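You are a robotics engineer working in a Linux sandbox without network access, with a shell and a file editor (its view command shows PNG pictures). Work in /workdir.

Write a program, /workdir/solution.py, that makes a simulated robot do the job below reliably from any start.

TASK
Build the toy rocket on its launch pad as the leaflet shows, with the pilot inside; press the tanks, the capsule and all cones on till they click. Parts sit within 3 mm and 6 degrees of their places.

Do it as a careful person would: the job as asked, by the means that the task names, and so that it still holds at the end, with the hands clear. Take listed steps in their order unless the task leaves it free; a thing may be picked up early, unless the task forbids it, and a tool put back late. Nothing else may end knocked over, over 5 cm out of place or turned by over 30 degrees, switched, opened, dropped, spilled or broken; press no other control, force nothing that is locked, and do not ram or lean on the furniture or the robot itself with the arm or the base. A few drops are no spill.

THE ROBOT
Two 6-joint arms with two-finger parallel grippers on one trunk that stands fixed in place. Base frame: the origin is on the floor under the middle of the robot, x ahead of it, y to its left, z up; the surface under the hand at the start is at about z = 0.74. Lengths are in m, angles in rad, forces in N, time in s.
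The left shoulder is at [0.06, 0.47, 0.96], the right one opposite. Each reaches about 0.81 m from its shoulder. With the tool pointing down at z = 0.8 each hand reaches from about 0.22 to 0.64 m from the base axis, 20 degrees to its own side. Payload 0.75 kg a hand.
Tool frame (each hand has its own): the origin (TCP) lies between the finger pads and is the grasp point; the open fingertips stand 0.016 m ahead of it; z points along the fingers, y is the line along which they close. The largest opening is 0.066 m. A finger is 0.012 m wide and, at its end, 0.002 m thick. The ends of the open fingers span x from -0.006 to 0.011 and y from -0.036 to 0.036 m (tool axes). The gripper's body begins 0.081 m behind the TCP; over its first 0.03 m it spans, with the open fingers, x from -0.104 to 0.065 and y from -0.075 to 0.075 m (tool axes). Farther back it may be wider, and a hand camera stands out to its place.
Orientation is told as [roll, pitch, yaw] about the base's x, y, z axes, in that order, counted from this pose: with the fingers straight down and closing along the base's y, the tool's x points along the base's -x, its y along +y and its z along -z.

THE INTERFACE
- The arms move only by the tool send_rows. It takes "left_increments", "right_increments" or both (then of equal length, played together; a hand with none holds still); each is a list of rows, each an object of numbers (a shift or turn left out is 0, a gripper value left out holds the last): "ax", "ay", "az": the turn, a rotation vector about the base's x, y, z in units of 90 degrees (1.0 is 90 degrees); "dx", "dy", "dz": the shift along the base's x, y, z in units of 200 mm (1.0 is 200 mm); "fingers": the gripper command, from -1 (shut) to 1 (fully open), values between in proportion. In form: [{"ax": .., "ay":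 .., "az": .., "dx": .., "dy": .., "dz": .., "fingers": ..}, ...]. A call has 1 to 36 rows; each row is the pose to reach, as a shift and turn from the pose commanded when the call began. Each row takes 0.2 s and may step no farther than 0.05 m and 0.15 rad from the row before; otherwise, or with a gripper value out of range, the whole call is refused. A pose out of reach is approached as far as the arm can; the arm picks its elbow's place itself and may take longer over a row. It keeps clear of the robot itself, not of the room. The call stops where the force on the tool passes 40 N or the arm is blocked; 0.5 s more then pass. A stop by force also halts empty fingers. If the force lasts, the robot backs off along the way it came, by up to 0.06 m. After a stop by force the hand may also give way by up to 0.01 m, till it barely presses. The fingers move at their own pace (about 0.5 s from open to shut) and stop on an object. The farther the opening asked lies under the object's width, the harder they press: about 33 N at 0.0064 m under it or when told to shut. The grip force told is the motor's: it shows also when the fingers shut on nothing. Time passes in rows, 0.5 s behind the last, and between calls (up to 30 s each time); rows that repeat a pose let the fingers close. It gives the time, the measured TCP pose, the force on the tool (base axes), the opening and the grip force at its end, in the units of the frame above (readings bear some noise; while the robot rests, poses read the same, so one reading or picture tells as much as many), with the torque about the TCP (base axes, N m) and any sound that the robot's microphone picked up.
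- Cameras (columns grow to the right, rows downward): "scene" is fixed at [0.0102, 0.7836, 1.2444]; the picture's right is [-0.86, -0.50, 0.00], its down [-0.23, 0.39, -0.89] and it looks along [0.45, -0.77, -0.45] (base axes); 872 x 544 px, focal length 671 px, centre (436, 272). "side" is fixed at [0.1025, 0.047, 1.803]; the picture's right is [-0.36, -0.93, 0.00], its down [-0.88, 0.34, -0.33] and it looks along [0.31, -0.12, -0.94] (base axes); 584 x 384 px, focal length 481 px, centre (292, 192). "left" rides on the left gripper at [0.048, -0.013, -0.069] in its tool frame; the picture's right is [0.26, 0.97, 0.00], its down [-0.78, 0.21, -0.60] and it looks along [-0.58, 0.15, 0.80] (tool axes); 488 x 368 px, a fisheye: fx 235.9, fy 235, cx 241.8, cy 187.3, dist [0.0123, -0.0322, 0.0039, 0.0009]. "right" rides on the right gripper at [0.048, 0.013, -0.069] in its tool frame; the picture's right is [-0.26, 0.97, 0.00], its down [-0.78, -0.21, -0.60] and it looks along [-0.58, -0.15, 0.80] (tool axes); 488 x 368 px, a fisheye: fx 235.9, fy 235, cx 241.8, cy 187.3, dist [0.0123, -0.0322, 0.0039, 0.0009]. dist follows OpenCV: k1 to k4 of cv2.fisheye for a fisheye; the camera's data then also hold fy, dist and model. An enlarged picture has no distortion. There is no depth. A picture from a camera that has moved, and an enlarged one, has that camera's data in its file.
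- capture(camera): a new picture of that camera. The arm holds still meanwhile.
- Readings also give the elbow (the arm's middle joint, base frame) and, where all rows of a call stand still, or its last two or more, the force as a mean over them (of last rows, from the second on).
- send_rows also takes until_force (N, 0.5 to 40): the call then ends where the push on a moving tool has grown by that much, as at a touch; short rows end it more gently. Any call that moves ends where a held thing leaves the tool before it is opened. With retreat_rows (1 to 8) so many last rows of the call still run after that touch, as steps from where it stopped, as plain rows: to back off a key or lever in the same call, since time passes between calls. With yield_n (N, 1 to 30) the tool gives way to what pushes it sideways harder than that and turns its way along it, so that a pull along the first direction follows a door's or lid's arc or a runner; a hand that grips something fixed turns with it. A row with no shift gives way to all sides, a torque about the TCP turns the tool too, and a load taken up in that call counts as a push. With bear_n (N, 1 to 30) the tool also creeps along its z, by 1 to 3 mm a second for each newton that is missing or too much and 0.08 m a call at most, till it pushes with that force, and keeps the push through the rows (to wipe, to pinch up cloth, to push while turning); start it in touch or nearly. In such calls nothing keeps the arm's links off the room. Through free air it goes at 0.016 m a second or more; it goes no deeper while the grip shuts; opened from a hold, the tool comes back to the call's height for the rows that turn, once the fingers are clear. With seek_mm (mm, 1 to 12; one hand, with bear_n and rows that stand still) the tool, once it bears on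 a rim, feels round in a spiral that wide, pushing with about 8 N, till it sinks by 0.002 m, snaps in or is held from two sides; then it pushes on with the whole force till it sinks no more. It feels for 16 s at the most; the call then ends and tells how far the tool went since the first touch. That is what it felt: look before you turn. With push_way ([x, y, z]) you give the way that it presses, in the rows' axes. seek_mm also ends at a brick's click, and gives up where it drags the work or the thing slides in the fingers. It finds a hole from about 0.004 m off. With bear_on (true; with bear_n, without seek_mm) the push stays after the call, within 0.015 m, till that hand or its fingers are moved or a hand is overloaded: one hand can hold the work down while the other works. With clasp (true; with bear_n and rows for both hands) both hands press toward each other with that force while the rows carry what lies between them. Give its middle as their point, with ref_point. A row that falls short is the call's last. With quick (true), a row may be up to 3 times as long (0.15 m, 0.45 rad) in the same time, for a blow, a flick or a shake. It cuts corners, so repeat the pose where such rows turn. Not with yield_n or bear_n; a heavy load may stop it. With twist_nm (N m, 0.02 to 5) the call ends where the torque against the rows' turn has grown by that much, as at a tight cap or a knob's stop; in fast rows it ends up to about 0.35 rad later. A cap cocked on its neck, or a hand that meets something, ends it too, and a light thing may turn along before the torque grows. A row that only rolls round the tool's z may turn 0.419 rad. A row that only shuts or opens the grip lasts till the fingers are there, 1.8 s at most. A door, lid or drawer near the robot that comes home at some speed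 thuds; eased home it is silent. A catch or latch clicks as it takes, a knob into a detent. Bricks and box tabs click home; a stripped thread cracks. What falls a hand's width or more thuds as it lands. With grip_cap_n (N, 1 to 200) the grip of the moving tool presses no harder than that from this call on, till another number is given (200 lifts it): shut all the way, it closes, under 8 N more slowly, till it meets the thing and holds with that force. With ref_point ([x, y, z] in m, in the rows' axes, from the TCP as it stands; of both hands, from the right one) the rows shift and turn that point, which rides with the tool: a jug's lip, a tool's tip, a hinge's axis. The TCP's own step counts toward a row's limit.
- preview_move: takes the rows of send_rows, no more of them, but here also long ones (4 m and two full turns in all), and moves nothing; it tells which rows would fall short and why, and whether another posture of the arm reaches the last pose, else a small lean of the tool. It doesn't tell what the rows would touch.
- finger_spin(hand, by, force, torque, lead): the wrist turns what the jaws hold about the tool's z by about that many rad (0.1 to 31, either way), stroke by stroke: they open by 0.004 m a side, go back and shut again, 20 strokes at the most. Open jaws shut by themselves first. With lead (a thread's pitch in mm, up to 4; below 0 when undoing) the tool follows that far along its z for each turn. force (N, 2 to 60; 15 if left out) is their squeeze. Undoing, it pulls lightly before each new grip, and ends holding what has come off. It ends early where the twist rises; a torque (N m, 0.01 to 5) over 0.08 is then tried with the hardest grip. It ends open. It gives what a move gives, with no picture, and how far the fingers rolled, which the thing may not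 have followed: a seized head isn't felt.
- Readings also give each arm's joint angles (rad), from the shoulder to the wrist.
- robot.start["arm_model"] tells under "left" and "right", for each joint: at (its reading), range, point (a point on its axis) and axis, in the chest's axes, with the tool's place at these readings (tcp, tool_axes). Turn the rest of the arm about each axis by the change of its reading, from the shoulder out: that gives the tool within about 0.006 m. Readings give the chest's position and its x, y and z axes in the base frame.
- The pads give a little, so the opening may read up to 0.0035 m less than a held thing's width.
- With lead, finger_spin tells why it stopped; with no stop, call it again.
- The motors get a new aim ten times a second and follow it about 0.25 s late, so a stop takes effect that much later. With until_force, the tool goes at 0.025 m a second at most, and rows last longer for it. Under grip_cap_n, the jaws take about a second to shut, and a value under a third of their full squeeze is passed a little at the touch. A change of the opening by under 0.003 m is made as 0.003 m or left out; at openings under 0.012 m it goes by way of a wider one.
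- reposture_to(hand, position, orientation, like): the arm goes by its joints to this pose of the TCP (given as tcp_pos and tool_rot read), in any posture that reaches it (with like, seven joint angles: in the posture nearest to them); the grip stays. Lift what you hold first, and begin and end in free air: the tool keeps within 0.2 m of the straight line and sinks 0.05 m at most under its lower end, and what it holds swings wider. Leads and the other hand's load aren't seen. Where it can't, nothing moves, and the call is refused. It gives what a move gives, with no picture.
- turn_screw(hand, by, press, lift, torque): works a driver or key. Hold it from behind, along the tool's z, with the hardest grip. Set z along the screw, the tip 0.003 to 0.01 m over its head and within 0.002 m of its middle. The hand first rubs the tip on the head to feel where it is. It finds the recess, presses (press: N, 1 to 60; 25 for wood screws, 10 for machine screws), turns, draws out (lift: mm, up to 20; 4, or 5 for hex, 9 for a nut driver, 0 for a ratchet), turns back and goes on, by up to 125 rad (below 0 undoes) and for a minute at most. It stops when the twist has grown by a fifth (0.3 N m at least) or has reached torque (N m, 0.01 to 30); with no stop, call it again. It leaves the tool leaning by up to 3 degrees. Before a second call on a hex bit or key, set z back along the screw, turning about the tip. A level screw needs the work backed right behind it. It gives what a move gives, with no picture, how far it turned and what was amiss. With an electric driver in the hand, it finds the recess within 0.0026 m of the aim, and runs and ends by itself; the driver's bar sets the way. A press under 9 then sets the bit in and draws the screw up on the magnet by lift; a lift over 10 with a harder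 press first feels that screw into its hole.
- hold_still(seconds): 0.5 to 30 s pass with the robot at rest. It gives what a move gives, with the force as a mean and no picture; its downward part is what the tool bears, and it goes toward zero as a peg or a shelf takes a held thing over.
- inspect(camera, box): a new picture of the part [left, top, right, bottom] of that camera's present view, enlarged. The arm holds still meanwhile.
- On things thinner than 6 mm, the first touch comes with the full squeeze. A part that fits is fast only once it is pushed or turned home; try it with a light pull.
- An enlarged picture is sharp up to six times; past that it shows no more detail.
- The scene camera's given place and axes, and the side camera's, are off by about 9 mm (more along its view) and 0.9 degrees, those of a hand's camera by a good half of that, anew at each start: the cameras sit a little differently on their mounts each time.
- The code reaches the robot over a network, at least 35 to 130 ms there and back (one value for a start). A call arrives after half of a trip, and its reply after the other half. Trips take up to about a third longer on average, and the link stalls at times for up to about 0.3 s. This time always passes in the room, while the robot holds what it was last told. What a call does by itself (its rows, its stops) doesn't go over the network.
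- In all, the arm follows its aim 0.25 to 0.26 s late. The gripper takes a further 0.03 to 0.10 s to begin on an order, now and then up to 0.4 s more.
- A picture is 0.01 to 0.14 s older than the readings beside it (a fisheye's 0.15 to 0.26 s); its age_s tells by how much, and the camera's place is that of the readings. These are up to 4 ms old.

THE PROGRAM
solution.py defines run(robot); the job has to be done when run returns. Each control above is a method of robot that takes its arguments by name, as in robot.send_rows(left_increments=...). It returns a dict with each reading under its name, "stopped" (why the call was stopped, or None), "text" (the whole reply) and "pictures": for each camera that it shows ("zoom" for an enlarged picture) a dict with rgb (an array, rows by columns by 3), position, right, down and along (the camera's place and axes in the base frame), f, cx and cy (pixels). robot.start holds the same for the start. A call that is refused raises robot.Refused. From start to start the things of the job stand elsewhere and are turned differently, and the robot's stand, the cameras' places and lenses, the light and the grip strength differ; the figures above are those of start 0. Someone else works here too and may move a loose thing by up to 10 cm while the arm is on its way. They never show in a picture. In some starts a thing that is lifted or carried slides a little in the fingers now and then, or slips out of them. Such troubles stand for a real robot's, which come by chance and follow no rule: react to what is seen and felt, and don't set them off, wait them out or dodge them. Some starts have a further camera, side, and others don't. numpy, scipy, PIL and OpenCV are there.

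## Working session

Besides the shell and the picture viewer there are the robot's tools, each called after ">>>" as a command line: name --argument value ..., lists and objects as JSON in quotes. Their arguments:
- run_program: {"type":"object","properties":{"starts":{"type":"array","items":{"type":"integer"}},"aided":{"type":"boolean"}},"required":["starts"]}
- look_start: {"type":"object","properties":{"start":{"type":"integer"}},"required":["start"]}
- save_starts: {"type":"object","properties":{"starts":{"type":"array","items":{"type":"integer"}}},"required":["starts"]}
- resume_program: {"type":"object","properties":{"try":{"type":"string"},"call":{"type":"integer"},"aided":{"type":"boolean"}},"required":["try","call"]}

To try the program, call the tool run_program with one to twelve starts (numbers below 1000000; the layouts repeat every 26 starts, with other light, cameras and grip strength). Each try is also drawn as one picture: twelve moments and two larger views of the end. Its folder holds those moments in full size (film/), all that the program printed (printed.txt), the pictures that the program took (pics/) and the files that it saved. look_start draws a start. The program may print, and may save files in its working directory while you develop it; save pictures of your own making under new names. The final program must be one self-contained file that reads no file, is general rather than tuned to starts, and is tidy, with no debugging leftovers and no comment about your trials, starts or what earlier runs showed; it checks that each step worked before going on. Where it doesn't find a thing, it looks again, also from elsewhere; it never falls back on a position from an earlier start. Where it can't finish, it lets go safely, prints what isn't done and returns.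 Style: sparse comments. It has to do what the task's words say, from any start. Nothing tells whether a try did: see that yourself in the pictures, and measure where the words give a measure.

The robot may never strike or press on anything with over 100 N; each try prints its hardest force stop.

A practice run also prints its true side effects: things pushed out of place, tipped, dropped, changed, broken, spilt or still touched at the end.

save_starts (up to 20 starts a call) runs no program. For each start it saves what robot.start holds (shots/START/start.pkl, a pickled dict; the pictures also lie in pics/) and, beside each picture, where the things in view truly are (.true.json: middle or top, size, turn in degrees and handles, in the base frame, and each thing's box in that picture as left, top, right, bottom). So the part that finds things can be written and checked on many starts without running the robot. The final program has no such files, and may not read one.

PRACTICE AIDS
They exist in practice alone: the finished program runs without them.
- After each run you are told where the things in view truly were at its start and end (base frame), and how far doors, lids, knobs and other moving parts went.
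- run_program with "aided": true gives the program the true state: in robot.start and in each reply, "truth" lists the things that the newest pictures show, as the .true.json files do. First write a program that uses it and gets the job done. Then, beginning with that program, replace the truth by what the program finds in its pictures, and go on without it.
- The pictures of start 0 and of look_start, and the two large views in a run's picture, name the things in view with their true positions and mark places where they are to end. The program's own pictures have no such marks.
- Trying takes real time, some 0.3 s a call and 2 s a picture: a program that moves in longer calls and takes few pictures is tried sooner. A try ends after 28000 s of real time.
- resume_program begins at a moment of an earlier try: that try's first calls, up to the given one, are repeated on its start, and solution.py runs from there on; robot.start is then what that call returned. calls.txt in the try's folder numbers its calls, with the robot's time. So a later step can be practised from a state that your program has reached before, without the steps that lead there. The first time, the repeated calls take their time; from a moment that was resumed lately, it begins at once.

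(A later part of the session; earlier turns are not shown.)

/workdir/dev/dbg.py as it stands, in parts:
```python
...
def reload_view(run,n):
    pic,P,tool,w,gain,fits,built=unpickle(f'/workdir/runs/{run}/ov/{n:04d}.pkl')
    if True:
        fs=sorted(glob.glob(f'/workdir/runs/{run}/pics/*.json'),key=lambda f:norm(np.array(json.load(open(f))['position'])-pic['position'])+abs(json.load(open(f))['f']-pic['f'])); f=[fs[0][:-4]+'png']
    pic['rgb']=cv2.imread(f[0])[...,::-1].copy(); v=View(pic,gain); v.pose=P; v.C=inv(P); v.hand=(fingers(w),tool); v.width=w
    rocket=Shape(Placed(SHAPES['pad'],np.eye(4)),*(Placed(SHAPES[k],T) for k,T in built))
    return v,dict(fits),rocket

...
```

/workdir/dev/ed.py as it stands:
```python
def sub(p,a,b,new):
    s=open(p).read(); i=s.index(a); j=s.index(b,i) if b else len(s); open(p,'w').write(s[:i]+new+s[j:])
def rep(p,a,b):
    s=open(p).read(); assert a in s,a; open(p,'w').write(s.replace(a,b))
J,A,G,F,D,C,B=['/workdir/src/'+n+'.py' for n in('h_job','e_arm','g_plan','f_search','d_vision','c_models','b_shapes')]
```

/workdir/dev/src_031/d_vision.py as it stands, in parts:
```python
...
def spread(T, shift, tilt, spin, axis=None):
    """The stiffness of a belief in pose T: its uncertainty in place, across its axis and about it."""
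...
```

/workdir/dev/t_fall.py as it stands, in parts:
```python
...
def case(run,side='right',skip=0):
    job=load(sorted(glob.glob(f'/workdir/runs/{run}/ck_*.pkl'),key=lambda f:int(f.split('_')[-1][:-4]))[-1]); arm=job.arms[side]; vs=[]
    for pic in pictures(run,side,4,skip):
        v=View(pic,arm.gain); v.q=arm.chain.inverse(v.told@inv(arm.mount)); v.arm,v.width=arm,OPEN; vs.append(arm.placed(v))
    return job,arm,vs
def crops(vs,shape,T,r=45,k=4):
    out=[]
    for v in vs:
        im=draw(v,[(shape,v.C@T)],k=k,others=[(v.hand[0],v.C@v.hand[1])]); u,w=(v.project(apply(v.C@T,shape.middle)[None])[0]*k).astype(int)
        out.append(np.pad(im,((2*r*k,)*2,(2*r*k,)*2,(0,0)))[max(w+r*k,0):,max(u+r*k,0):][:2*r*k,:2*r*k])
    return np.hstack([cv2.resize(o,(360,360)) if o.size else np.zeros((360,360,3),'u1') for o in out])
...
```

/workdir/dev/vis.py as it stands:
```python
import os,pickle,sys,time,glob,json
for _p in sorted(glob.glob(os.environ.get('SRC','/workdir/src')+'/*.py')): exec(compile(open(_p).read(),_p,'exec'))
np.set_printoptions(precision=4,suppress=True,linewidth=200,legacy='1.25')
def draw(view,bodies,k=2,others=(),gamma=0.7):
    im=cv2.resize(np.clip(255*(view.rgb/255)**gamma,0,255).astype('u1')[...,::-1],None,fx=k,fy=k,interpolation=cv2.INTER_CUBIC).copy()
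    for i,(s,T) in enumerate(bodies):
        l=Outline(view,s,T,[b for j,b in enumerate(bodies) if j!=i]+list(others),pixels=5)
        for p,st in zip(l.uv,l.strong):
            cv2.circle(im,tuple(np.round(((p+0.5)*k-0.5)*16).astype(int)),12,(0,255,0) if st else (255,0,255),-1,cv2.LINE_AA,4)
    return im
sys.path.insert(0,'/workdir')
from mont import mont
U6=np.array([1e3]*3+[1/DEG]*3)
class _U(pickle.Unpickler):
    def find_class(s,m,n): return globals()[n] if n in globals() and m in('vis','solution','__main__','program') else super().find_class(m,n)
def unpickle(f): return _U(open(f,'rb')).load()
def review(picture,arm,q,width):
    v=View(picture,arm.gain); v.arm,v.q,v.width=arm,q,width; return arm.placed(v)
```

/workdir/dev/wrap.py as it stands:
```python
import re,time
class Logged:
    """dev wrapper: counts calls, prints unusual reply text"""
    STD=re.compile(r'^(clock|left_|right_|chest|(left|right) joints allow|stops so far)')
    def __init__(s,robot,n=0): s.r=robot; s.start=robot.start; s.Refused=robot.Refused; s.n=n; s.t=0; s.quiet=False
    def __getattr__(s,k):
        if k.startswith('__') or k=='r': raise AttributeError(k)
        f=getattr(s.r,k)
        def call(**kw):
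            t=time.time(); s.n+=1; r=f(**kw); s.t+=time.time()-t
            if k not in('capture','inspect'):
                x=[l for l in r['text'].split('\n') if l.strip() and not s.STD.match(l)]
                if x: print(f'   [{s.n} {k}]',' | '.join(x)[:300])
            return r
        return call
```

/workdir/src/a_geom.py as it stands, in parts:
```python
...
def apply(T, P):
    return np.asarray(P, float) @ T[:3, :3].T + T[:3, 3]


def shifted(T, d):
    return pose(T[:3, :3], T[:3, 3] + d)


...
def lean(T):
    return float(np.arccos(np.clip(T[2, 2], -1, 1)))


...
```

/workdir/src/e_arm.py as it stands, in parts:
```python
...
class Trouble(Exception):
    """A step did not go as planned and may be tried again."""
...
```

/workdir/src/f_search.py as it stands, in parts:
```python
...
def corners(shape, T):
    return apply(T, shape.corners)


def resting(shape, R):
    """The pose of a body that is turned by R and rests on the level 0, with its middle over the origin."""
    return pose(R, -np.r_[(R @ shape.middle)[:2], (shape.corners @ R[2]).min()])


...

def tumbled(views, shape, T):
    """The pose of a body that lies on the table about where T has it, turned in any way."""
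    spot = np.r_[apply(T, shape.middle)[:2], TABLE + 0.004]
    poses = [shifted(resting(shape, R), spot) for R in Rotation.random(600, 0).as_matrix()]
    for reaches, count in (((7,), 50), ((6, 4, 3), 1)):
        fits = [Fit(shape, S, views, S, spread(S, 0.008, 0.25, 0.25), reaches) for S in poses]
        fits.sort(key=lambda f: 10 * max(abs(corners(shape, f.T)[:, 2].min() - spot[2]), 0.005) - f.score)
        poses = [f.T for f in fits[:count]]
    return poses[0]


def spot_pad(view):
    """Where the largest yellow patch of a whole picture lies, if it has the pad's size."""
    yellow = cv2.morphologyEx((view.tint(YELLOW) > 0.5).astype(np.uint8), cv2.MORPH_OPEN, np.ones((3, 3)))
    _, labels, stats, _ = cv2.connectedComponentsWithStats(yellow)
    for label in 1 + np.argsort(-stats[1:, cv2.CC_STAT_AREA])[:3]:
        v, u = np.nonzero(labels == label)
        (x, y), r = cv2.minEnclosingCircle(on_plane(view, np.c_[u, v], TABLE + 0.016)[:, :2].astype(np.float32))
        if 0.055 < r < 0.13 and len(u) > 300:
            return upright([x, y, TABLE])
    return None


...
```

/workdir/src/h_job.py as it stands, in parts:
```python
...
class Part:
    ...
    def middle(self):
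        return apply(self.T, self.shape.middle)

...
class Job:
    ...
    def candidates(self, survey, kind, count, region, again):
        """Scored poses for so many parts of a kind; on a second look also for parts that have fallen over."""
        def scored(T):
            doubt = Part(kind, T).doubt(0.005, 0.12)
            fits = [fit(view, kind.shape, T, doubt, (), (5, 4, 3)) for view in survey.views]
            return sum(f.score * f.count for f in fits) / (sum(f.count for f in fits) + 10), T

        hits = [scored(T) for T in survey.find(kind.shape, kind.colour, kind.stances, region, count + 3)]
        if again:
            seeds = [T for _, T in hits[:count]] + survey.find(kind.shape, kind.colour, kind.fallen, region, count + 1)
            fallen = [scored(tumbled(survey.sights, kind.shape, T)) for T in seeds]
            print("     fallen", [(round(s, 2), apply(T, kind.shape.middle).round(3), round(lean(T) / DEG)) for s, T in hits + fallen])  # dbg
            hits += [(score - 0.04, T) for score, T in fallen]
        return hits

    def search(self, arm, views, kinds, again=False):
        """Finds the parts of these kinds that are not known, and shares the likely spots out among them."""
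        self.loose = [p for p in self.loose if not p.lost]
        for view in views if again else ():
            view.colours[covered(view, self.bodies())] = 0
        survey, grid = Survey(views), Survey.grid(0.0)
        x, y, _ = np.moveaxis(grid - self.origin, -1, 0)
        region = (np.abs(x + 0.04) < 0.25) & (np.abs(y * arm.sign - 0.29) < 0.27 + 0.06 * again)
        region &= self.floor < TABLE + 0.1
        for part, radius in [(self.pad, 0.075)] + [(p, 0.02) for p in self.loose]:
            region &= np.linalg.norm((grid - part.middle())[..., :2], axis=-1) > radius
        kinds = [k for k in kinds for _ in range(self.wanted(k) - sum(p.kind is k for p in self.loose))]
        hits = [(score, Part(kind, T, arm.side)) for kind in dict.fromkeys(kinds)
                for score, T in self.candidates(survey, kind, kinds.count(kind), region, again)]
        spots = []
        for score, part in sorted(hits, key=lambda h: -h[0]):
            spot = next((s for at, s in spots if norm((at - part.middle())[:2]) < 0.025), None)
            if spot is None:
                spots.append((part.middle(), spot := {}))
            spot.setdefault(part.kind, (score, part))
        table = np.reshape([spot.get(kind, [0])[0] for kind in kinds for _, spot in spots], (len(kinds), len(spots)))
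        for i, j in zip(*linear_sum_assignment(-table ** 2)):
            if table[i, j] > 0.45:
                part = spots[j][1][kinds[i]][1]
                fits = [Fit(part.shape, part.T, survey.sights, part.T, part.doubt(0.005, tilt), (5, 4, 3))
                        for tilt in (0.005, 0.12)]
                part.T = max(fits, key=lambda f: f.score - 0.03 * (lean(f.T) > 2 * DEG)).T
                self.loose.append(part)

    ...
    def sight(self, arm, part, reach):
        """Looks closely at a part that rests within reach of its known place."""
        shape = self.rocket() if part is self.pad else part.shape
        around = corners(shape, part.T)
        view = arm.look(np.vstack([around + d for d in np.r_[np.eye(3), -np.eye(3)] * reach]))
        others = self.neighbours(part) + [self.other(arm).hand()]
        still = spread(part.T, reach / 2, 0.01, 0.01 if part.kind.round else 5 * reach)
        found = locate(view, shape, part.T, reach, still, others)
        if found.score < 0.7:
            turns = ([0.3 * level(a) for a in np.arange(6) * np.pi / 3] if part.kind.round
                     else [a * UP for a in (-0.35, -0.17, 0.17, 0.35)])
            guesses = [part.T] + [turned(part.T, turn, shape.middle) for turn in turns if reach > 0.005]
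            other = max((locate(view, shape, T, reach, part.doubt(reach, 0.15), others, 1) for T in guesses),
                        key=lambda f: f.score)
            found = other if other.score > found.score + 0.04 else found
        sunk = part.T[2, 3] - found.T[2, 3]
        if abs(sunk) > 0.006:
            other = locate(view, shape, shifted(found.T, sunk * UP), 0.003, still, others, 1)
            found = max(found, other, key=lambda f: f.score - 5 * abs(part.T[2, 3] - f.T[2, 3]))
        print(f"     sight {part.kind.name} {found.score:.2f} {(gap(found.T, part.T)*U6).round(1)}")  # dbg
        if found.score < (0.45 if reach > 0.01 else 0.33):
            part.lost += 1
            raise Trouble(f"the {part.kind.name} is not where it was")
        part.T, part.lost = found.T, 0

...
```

```bash
cd /workdir/dev; cat > /tmp/x.py <<'EOF'
from ed import *
rep(J,"        region &= self.floor < TABLE + 0.1\n","        region &= (self.floor < TABLE + 0.1) & ((x < 0.11) | (np.abs(y) > 0.12))\n")
EOF
PYTHONPATH=. python /tmp/x.py
cat > t_fall3.py <<'EOF'
from t_fall import *
rows=[]
for run,side,name in (('033_start2','left','pilot'),('033_start4','right','cone'),('033_start15','right','cone')):
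  for skip in (0,4):
    job,arm,vs=case(run,side,skip)
    kind=KINDS[name]; mine=[p for p in job.loose if p.kind is kind]
    for p in mine: p.lost=1
    t=time.time(); job.search(arm,vs,[kind],True); print(run,time.time()-t)
    for p in job.loose:
        if p.kind is kind: print('  ->',p.middle().round(3),round(lean(p.T)/DEG)); rows.append(crops(vs,p.shape,p.T,30))
cv2.imwrite('/workdir/v/a.png',cv2.resize(np.vstack(rows),None,fx=.6,fy=.6))
EOF
python t_fall3.py | sed 's/array//g' | cut -c1-420
```

```text
     fallen [(0.63, ([0.492, 0.213, 0.761]), 0), (0.66, ([0.494, 0.216, 0.757]), 169), (0.69, ([0.494, 0.216, 0.757]), 169), (0.53, ([0.495, 0.201, 0.748]), 160)]
033_start2 18.926884651184082
  -> [0.494 0.216 0.757] 169
     fallen [(0.6, ([0.492, 0.213, 0.761]), 0), (0.72, ([0.494, 0.215, 0.757]), 168), (0.71, ([0.494, 0.216, 0.756]), 169), (0.31, ([0.48 , 0.202, 0.758]), 40)]
033_start2 19.018231630325317
  -> [0.495 0.216 0.756] 166
     fallen [(0.7, ([ 0.33 , -0.318,  0.76 ]), 0), (0.65, ([ 0.507, -0.147,  0.76 ]), 0), (0.13, ([ 0.33 , -0.339,  0.76 ]), 0), (0.31, ([ 0.501, -0.168,  0.76 ]), 0), (0.15, ([ 0.504, -0.126,  0.76 ]), 0), (0.72, ([ 0.326, -0.319,  0.756]), 17), (0.76, ([ 0.505, -0.146,  0.749]), 111), (0.76, ([ 0.505, -0.146,  0.749]), 111), (0.71, ([ 0.326, -0.319,  0.756]), 18), (0.47, ([ 0.5  , -0.153,  0.755]), 137)]
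033_start4 27.598057508468628
  -> [ 0.326 -0.319  0.756] 13
  -> [ 0.505 -0.146  0.749] 111
     fallen [(0.7, ([ 0.33 , -0.318,  0.76 ]), 0), (0.65, ([ 0.507, -0.147,  0.76 ]), 0), (0.19, ([ 0.33 , -0.339,  0.76 ]), 0), (0.19, ([ 0.507, -0.168,  0.76 ]), 0), (0.1, ([ 0.309, -0.315,  0.76 ]), 0), (0.71, ([ 0.326, -0.319,  0.756]), 20), (0.77, ([ 0.505, -0.146,  0.749]), 110), (0.76, ([ 0.505, -0.146,  0.749]), 111), (0.71, ([ 0.326, -0.319,  0.756]), 20), (0.76, ([ 0.504, -0.147,  0.748]), 98)]
033_start4 27.454516410827637
  -> [ 0.505 -0.146  0.749] 111
  -> [ 0.328 -0.319  0.757] 0
     fallen [(0.67, ([ 0.504, -0.135,  0.76 ]), 0), (0.43, ([ 0.483, -0.15 ,  0.76 ]), 0), (0.32, ([ 0.504, -0.156,  0.76 ]), 0), (0.15, ([ 0.525, -0.129,  0.76 ]), 0), (0.71, ([ 0.502, -0.133,  0.75 ]), 111), (0.74, ([ 0.502, -0.133,  0.75 ]), 111), (0.68, ([ 0.505, -0.136,  0.756]), 19)]
033_start15 19.970539569854736
  -> [ 0.502 -0.133  0.75 ] 112
     fallen [(0.69, ([ 0.504, -0.135,  0.76 ]), 0), (0.4, ([ 0.498, -0.156,  0.76 ]), 0), (0.25, ([ 0.483, -0.135,  0.76 ]), 0), (0.16, ([ 0.51 , -0.114,  0.76 ]), 0), (0.71, ([ 0.502, -0.132,  0.75 ]), 113), (0.71, ([ 0.502, -0.132,  0.75 ]), 113), (0.68, ([ 0.505, -0.135,  0.757]), 18)]
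033_start15 19.73102331161499
  -> [ 0.505 -0.135  0.757] 13
```

View /workdir/v/a.png

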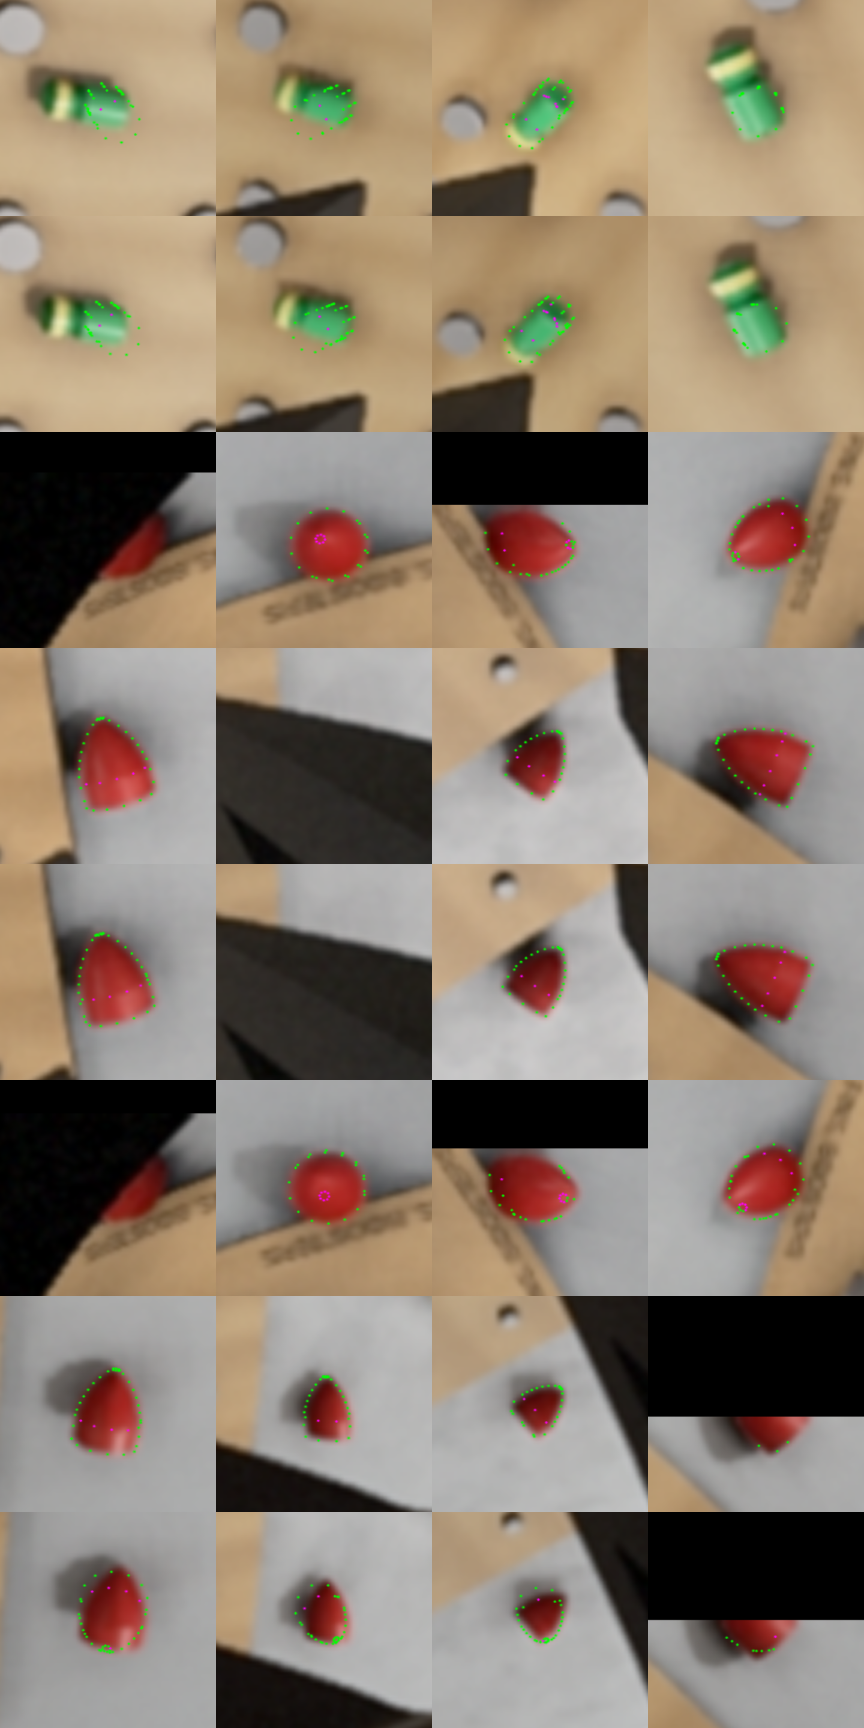

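```bash
cd /workdir/dev; ls ../runs/033_start2/ov/*.pkl | tail -8;  ls ../runs/033_start4/ov/*.pkl | tail -8; cat > t_fall4.py <<'EOF'
from dbg import *
rows=[]
for run,name in (('033_start2','pilot'),('033_start4','cone'),('033_start15','cone')):
  ns=[int(f[-8:-4]) for f in sorted(glob.glob(f'/workdir/runs/{run}/ov/*.pkl'))][-10:]; k=0
  for n in ns[::-1]:
    v,fits,_=reload_view(run,n)
    if name not in fits or v.picture.get('model')=='fisheye' or v.picture['f']<300: continue
    shape=SHAPES[name]; t=time.time(); T=tumbled([(v,v.C,[v.hand])],shape,fits[name]); f=fit(v,shape,T,spread(T,.005,.1,.1))
    print(run,n,round(time.time()-t),round(f.score,2),apply(f.T,shape.middle).round(3),round(lean(f.T)/DEG))
    rows.append(cv2.resize(draw(v,[(shape,v.C@f.T)],k=1),(400,400))); k+=1
    if k==3: break
cv2.imwrite('/workdir/v/a.png',np.vstack([np.hstack(rows[i:i+3]) for i in range(0,len(rows)-2,3)]))
EOF
python t_fall4.py
```

```text
../runs/033_start2/ov/0641.pkl
../runs/033_start2/ov/0643.pkl
../runs/033_start2/ov/0652.pkl
../runs/033_start2/ov/0654.pkl
../runs/033_start2/ov/0663.pkl
../runs/033_start2/ov/0665.pkl
../runs/033_start2/ov/0674.pkl
../runs/033_start2/ov/0677.pkl
../runs/033_start4/ov/0482.pkl
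../runs/033_start4/ov/0484.pkl
../runs/033_start4/ov/0493.pkl
../runs/033_start4/ov/0495.pkl
../runs/033_start4/ov/0504.pkl
../runs/033_start4/ov/0506.pkl
../runs/033_start4/ov/0515.pkl
../runs/033_start4/ov/0517.pkl
033_start2 677 3 0.72 [0.493 0.204 0.754] 91
033_start2 665 3 0.69 [0.496 0.21  0.754] 90
033_start2 654 3 0.54 [0.494 0.216 0.76 ] 131
033_start4 517 2 0.82 [ 0.503 -0.145  0.75 ] 110
033_start4 506 2 0.81 [ 0.503 -0.145  0.75 ] 110
033_start4 495 3 0.82 [ 0.503 -0.145  0.75 ] 110
033_start15 572 2 0.83 [ 0.5   -0.132  0.749] 109
033_start15 561 2 0.32 [ 0.509 -0.123  0.744] 112
033_start15 550 2 0.35 [ 0.502 -0.128  0.758] 78
```

View /workdir/v/a.png

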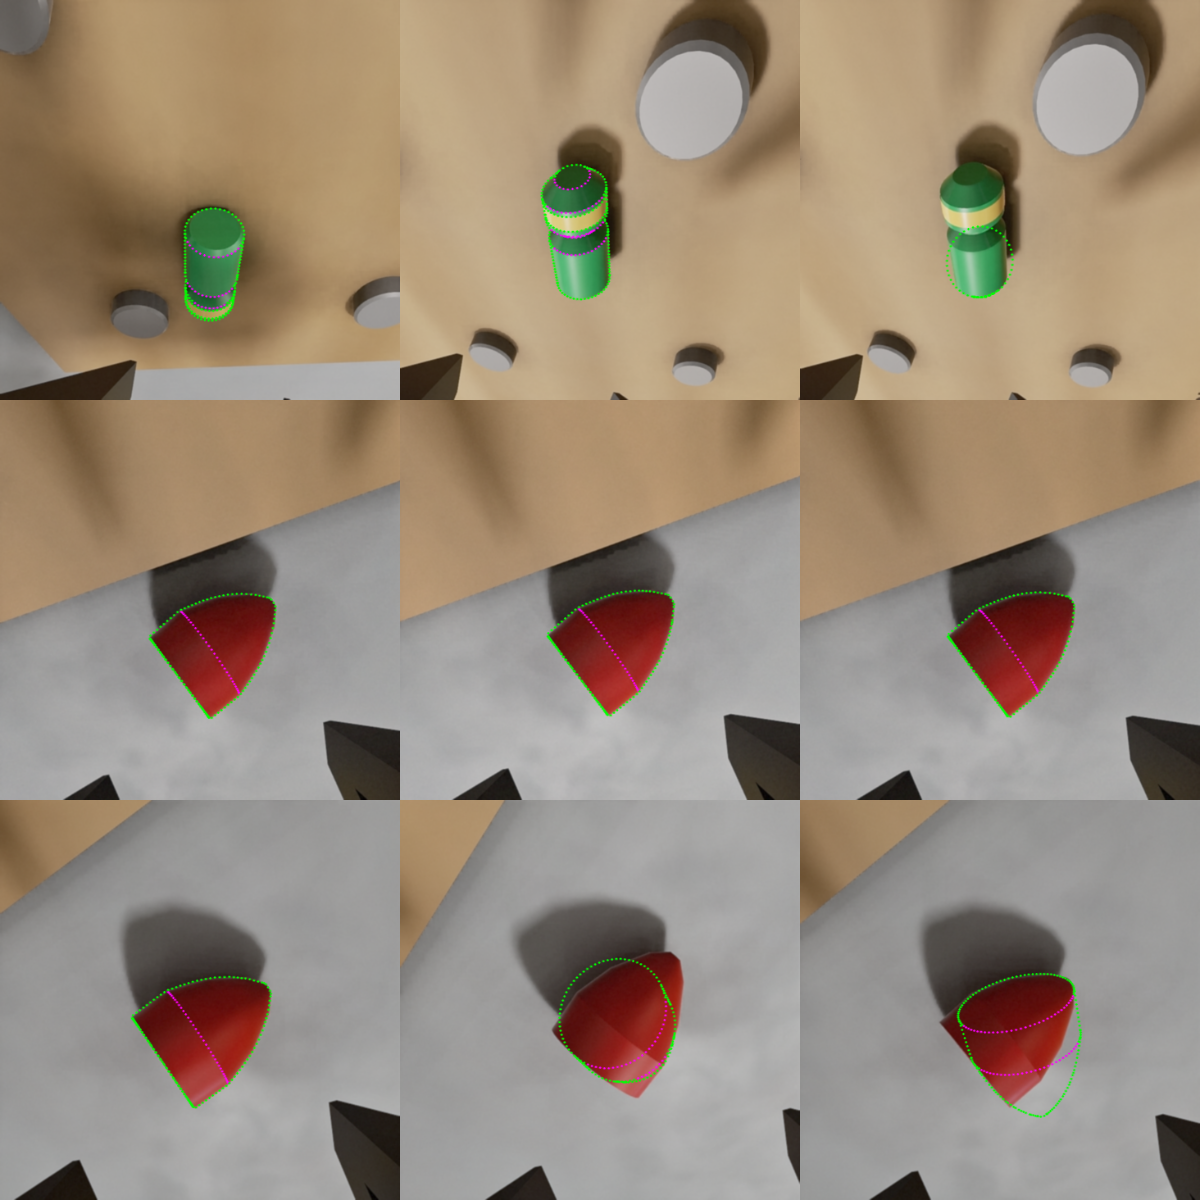

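```bash
cd /workdir/dev; cat > /tmp/x.py <<'EOF'
from ed import *
sub(F,'def tumbled(','def spot_pad(','''def tumbled(sights, shape, T, first=(7,)):
    """The pose of a body that lies on the table about where T has it, turned in any way."""
    spot = np.r_[apply(T, shape.middle)[:2], TABLE + 0.004]
    poses = [shifted(resting(shape, R), spot) for R in Rotation.random(600, 0).as_matrix()]
    for reaches, count in ((first, 50), (first[1:] + (6, 4, 3), 1)):
        fits = [Fit(shape, S, sights, S, spread(S, 0.008, 0.25, 0.25), reaches) for S in poses]
        fits.sort(key=lambda f: 10 * max(abs(corners(shape, f.T)[:, 2].min() - spot[2]), 0.005) - f.score)
        poses = [f.T for f in fits[:count]]
    return poses[0]


''')
EOF
PYTHONPATH=. python /tmp/x.py; sed -i 's/shape,fits\[name\])/shape,fits[name],(28,14))/; s/if k==3: break/if k==5: break/' t_fall4.py; python t_fall4.py
```

```text
033_start2 677 5 0.72 [0.493 0.204 0.754] 91
033_start2 665 5 0.69 [0.496 0.21  0.754] 90
033_start2 654 5 0.69 [0.495 0.21  0.754] 90
033_start2 643 5 0.7 [0.495 0.21  0.753] 90
033_start2 632 5 0.69 [0.495 0.21  0.753] 90
033_start4 517 5 0.82 [ 0.503 -0.145  0.75 ] 110
033_start4 506 5 0.82 [ 0.503 -0.145  0.75 ] 110
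033_start4 495 5 0.81 [ 0.503 -0.145  0.75 ] 110
033_start4 484 5 0.82 [ 0.503 -0.145  0.75 ] 110
033_start4 473 5 0.81 [ 0.503 -0.145  0.749] 109
033_start15 572 5 0.83 [ 0.5   -0.132  0.749] 109
033_start15 561 5 0.83 [ 0.501 -0.131  0.749] 109
033_start15 550 5 0.38 [ 0.502 -0.129  0.758] 42
033_start15 539 5 0.38 [ 0.502 -0.129  0.759] 40
033_start15 523 4 0.19 [ 0.38  -0.132  0.751] 135
```

```bash
cd /workdir/dev; cat > /tmp/x.py <<'EOF'
from ed import *
rep(F,'''"""The pose of a body that lies on the table about where T has it, turned in any way."""''','''"""The fit of a body that lies on the table about where T has it, turned in any way."""''')
rep(F,'''        poses = [f.T for f in fits[:count]]
    return poses[0]
''','''        poses = [f.T for f in fits[:count]]
    return fits[0]
''')
rep(J,"scored(tumbled(survey.sights, kind.shape, T))","scored(tumbled(survey.sights, kind.shape, T).T)")
rep(J,'''        if found.score < (0.45 if reach > 0.01 else 0.33):
''','''        if found.score < 0.55 and reach > 0.01 and part.hold is None and part is not self.pad:
            fallen = tumbled([(view, view.C, [view.hand])], shape, found.T, (28, 14))
            if fallen.score > max(0.6, found.score + 0.15):
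                part.T, part.lost = fallen.T, 0
                raise Trouble(f"the {part.kind.name} lies otherwise than it seemed")
        if found.score < (0.45 if reach > 0.01 else 0.33):
''')
EOF
PYTHONPATH=. python /tmp/x.py
echo '{"seed":2,"steps":17,"drops":[["fin","flat",0.4],["bell","here",0.5],["bell","flat",0.2],["tail","here",0.3],["booster","here",0.2],["cone","flat",0.5],["pilot","flat",0.6],["nose","flat",0.3]]}' > drop.json
cd ..; cp dev/main_drop.py solution.py
```

```text
(no output)
```

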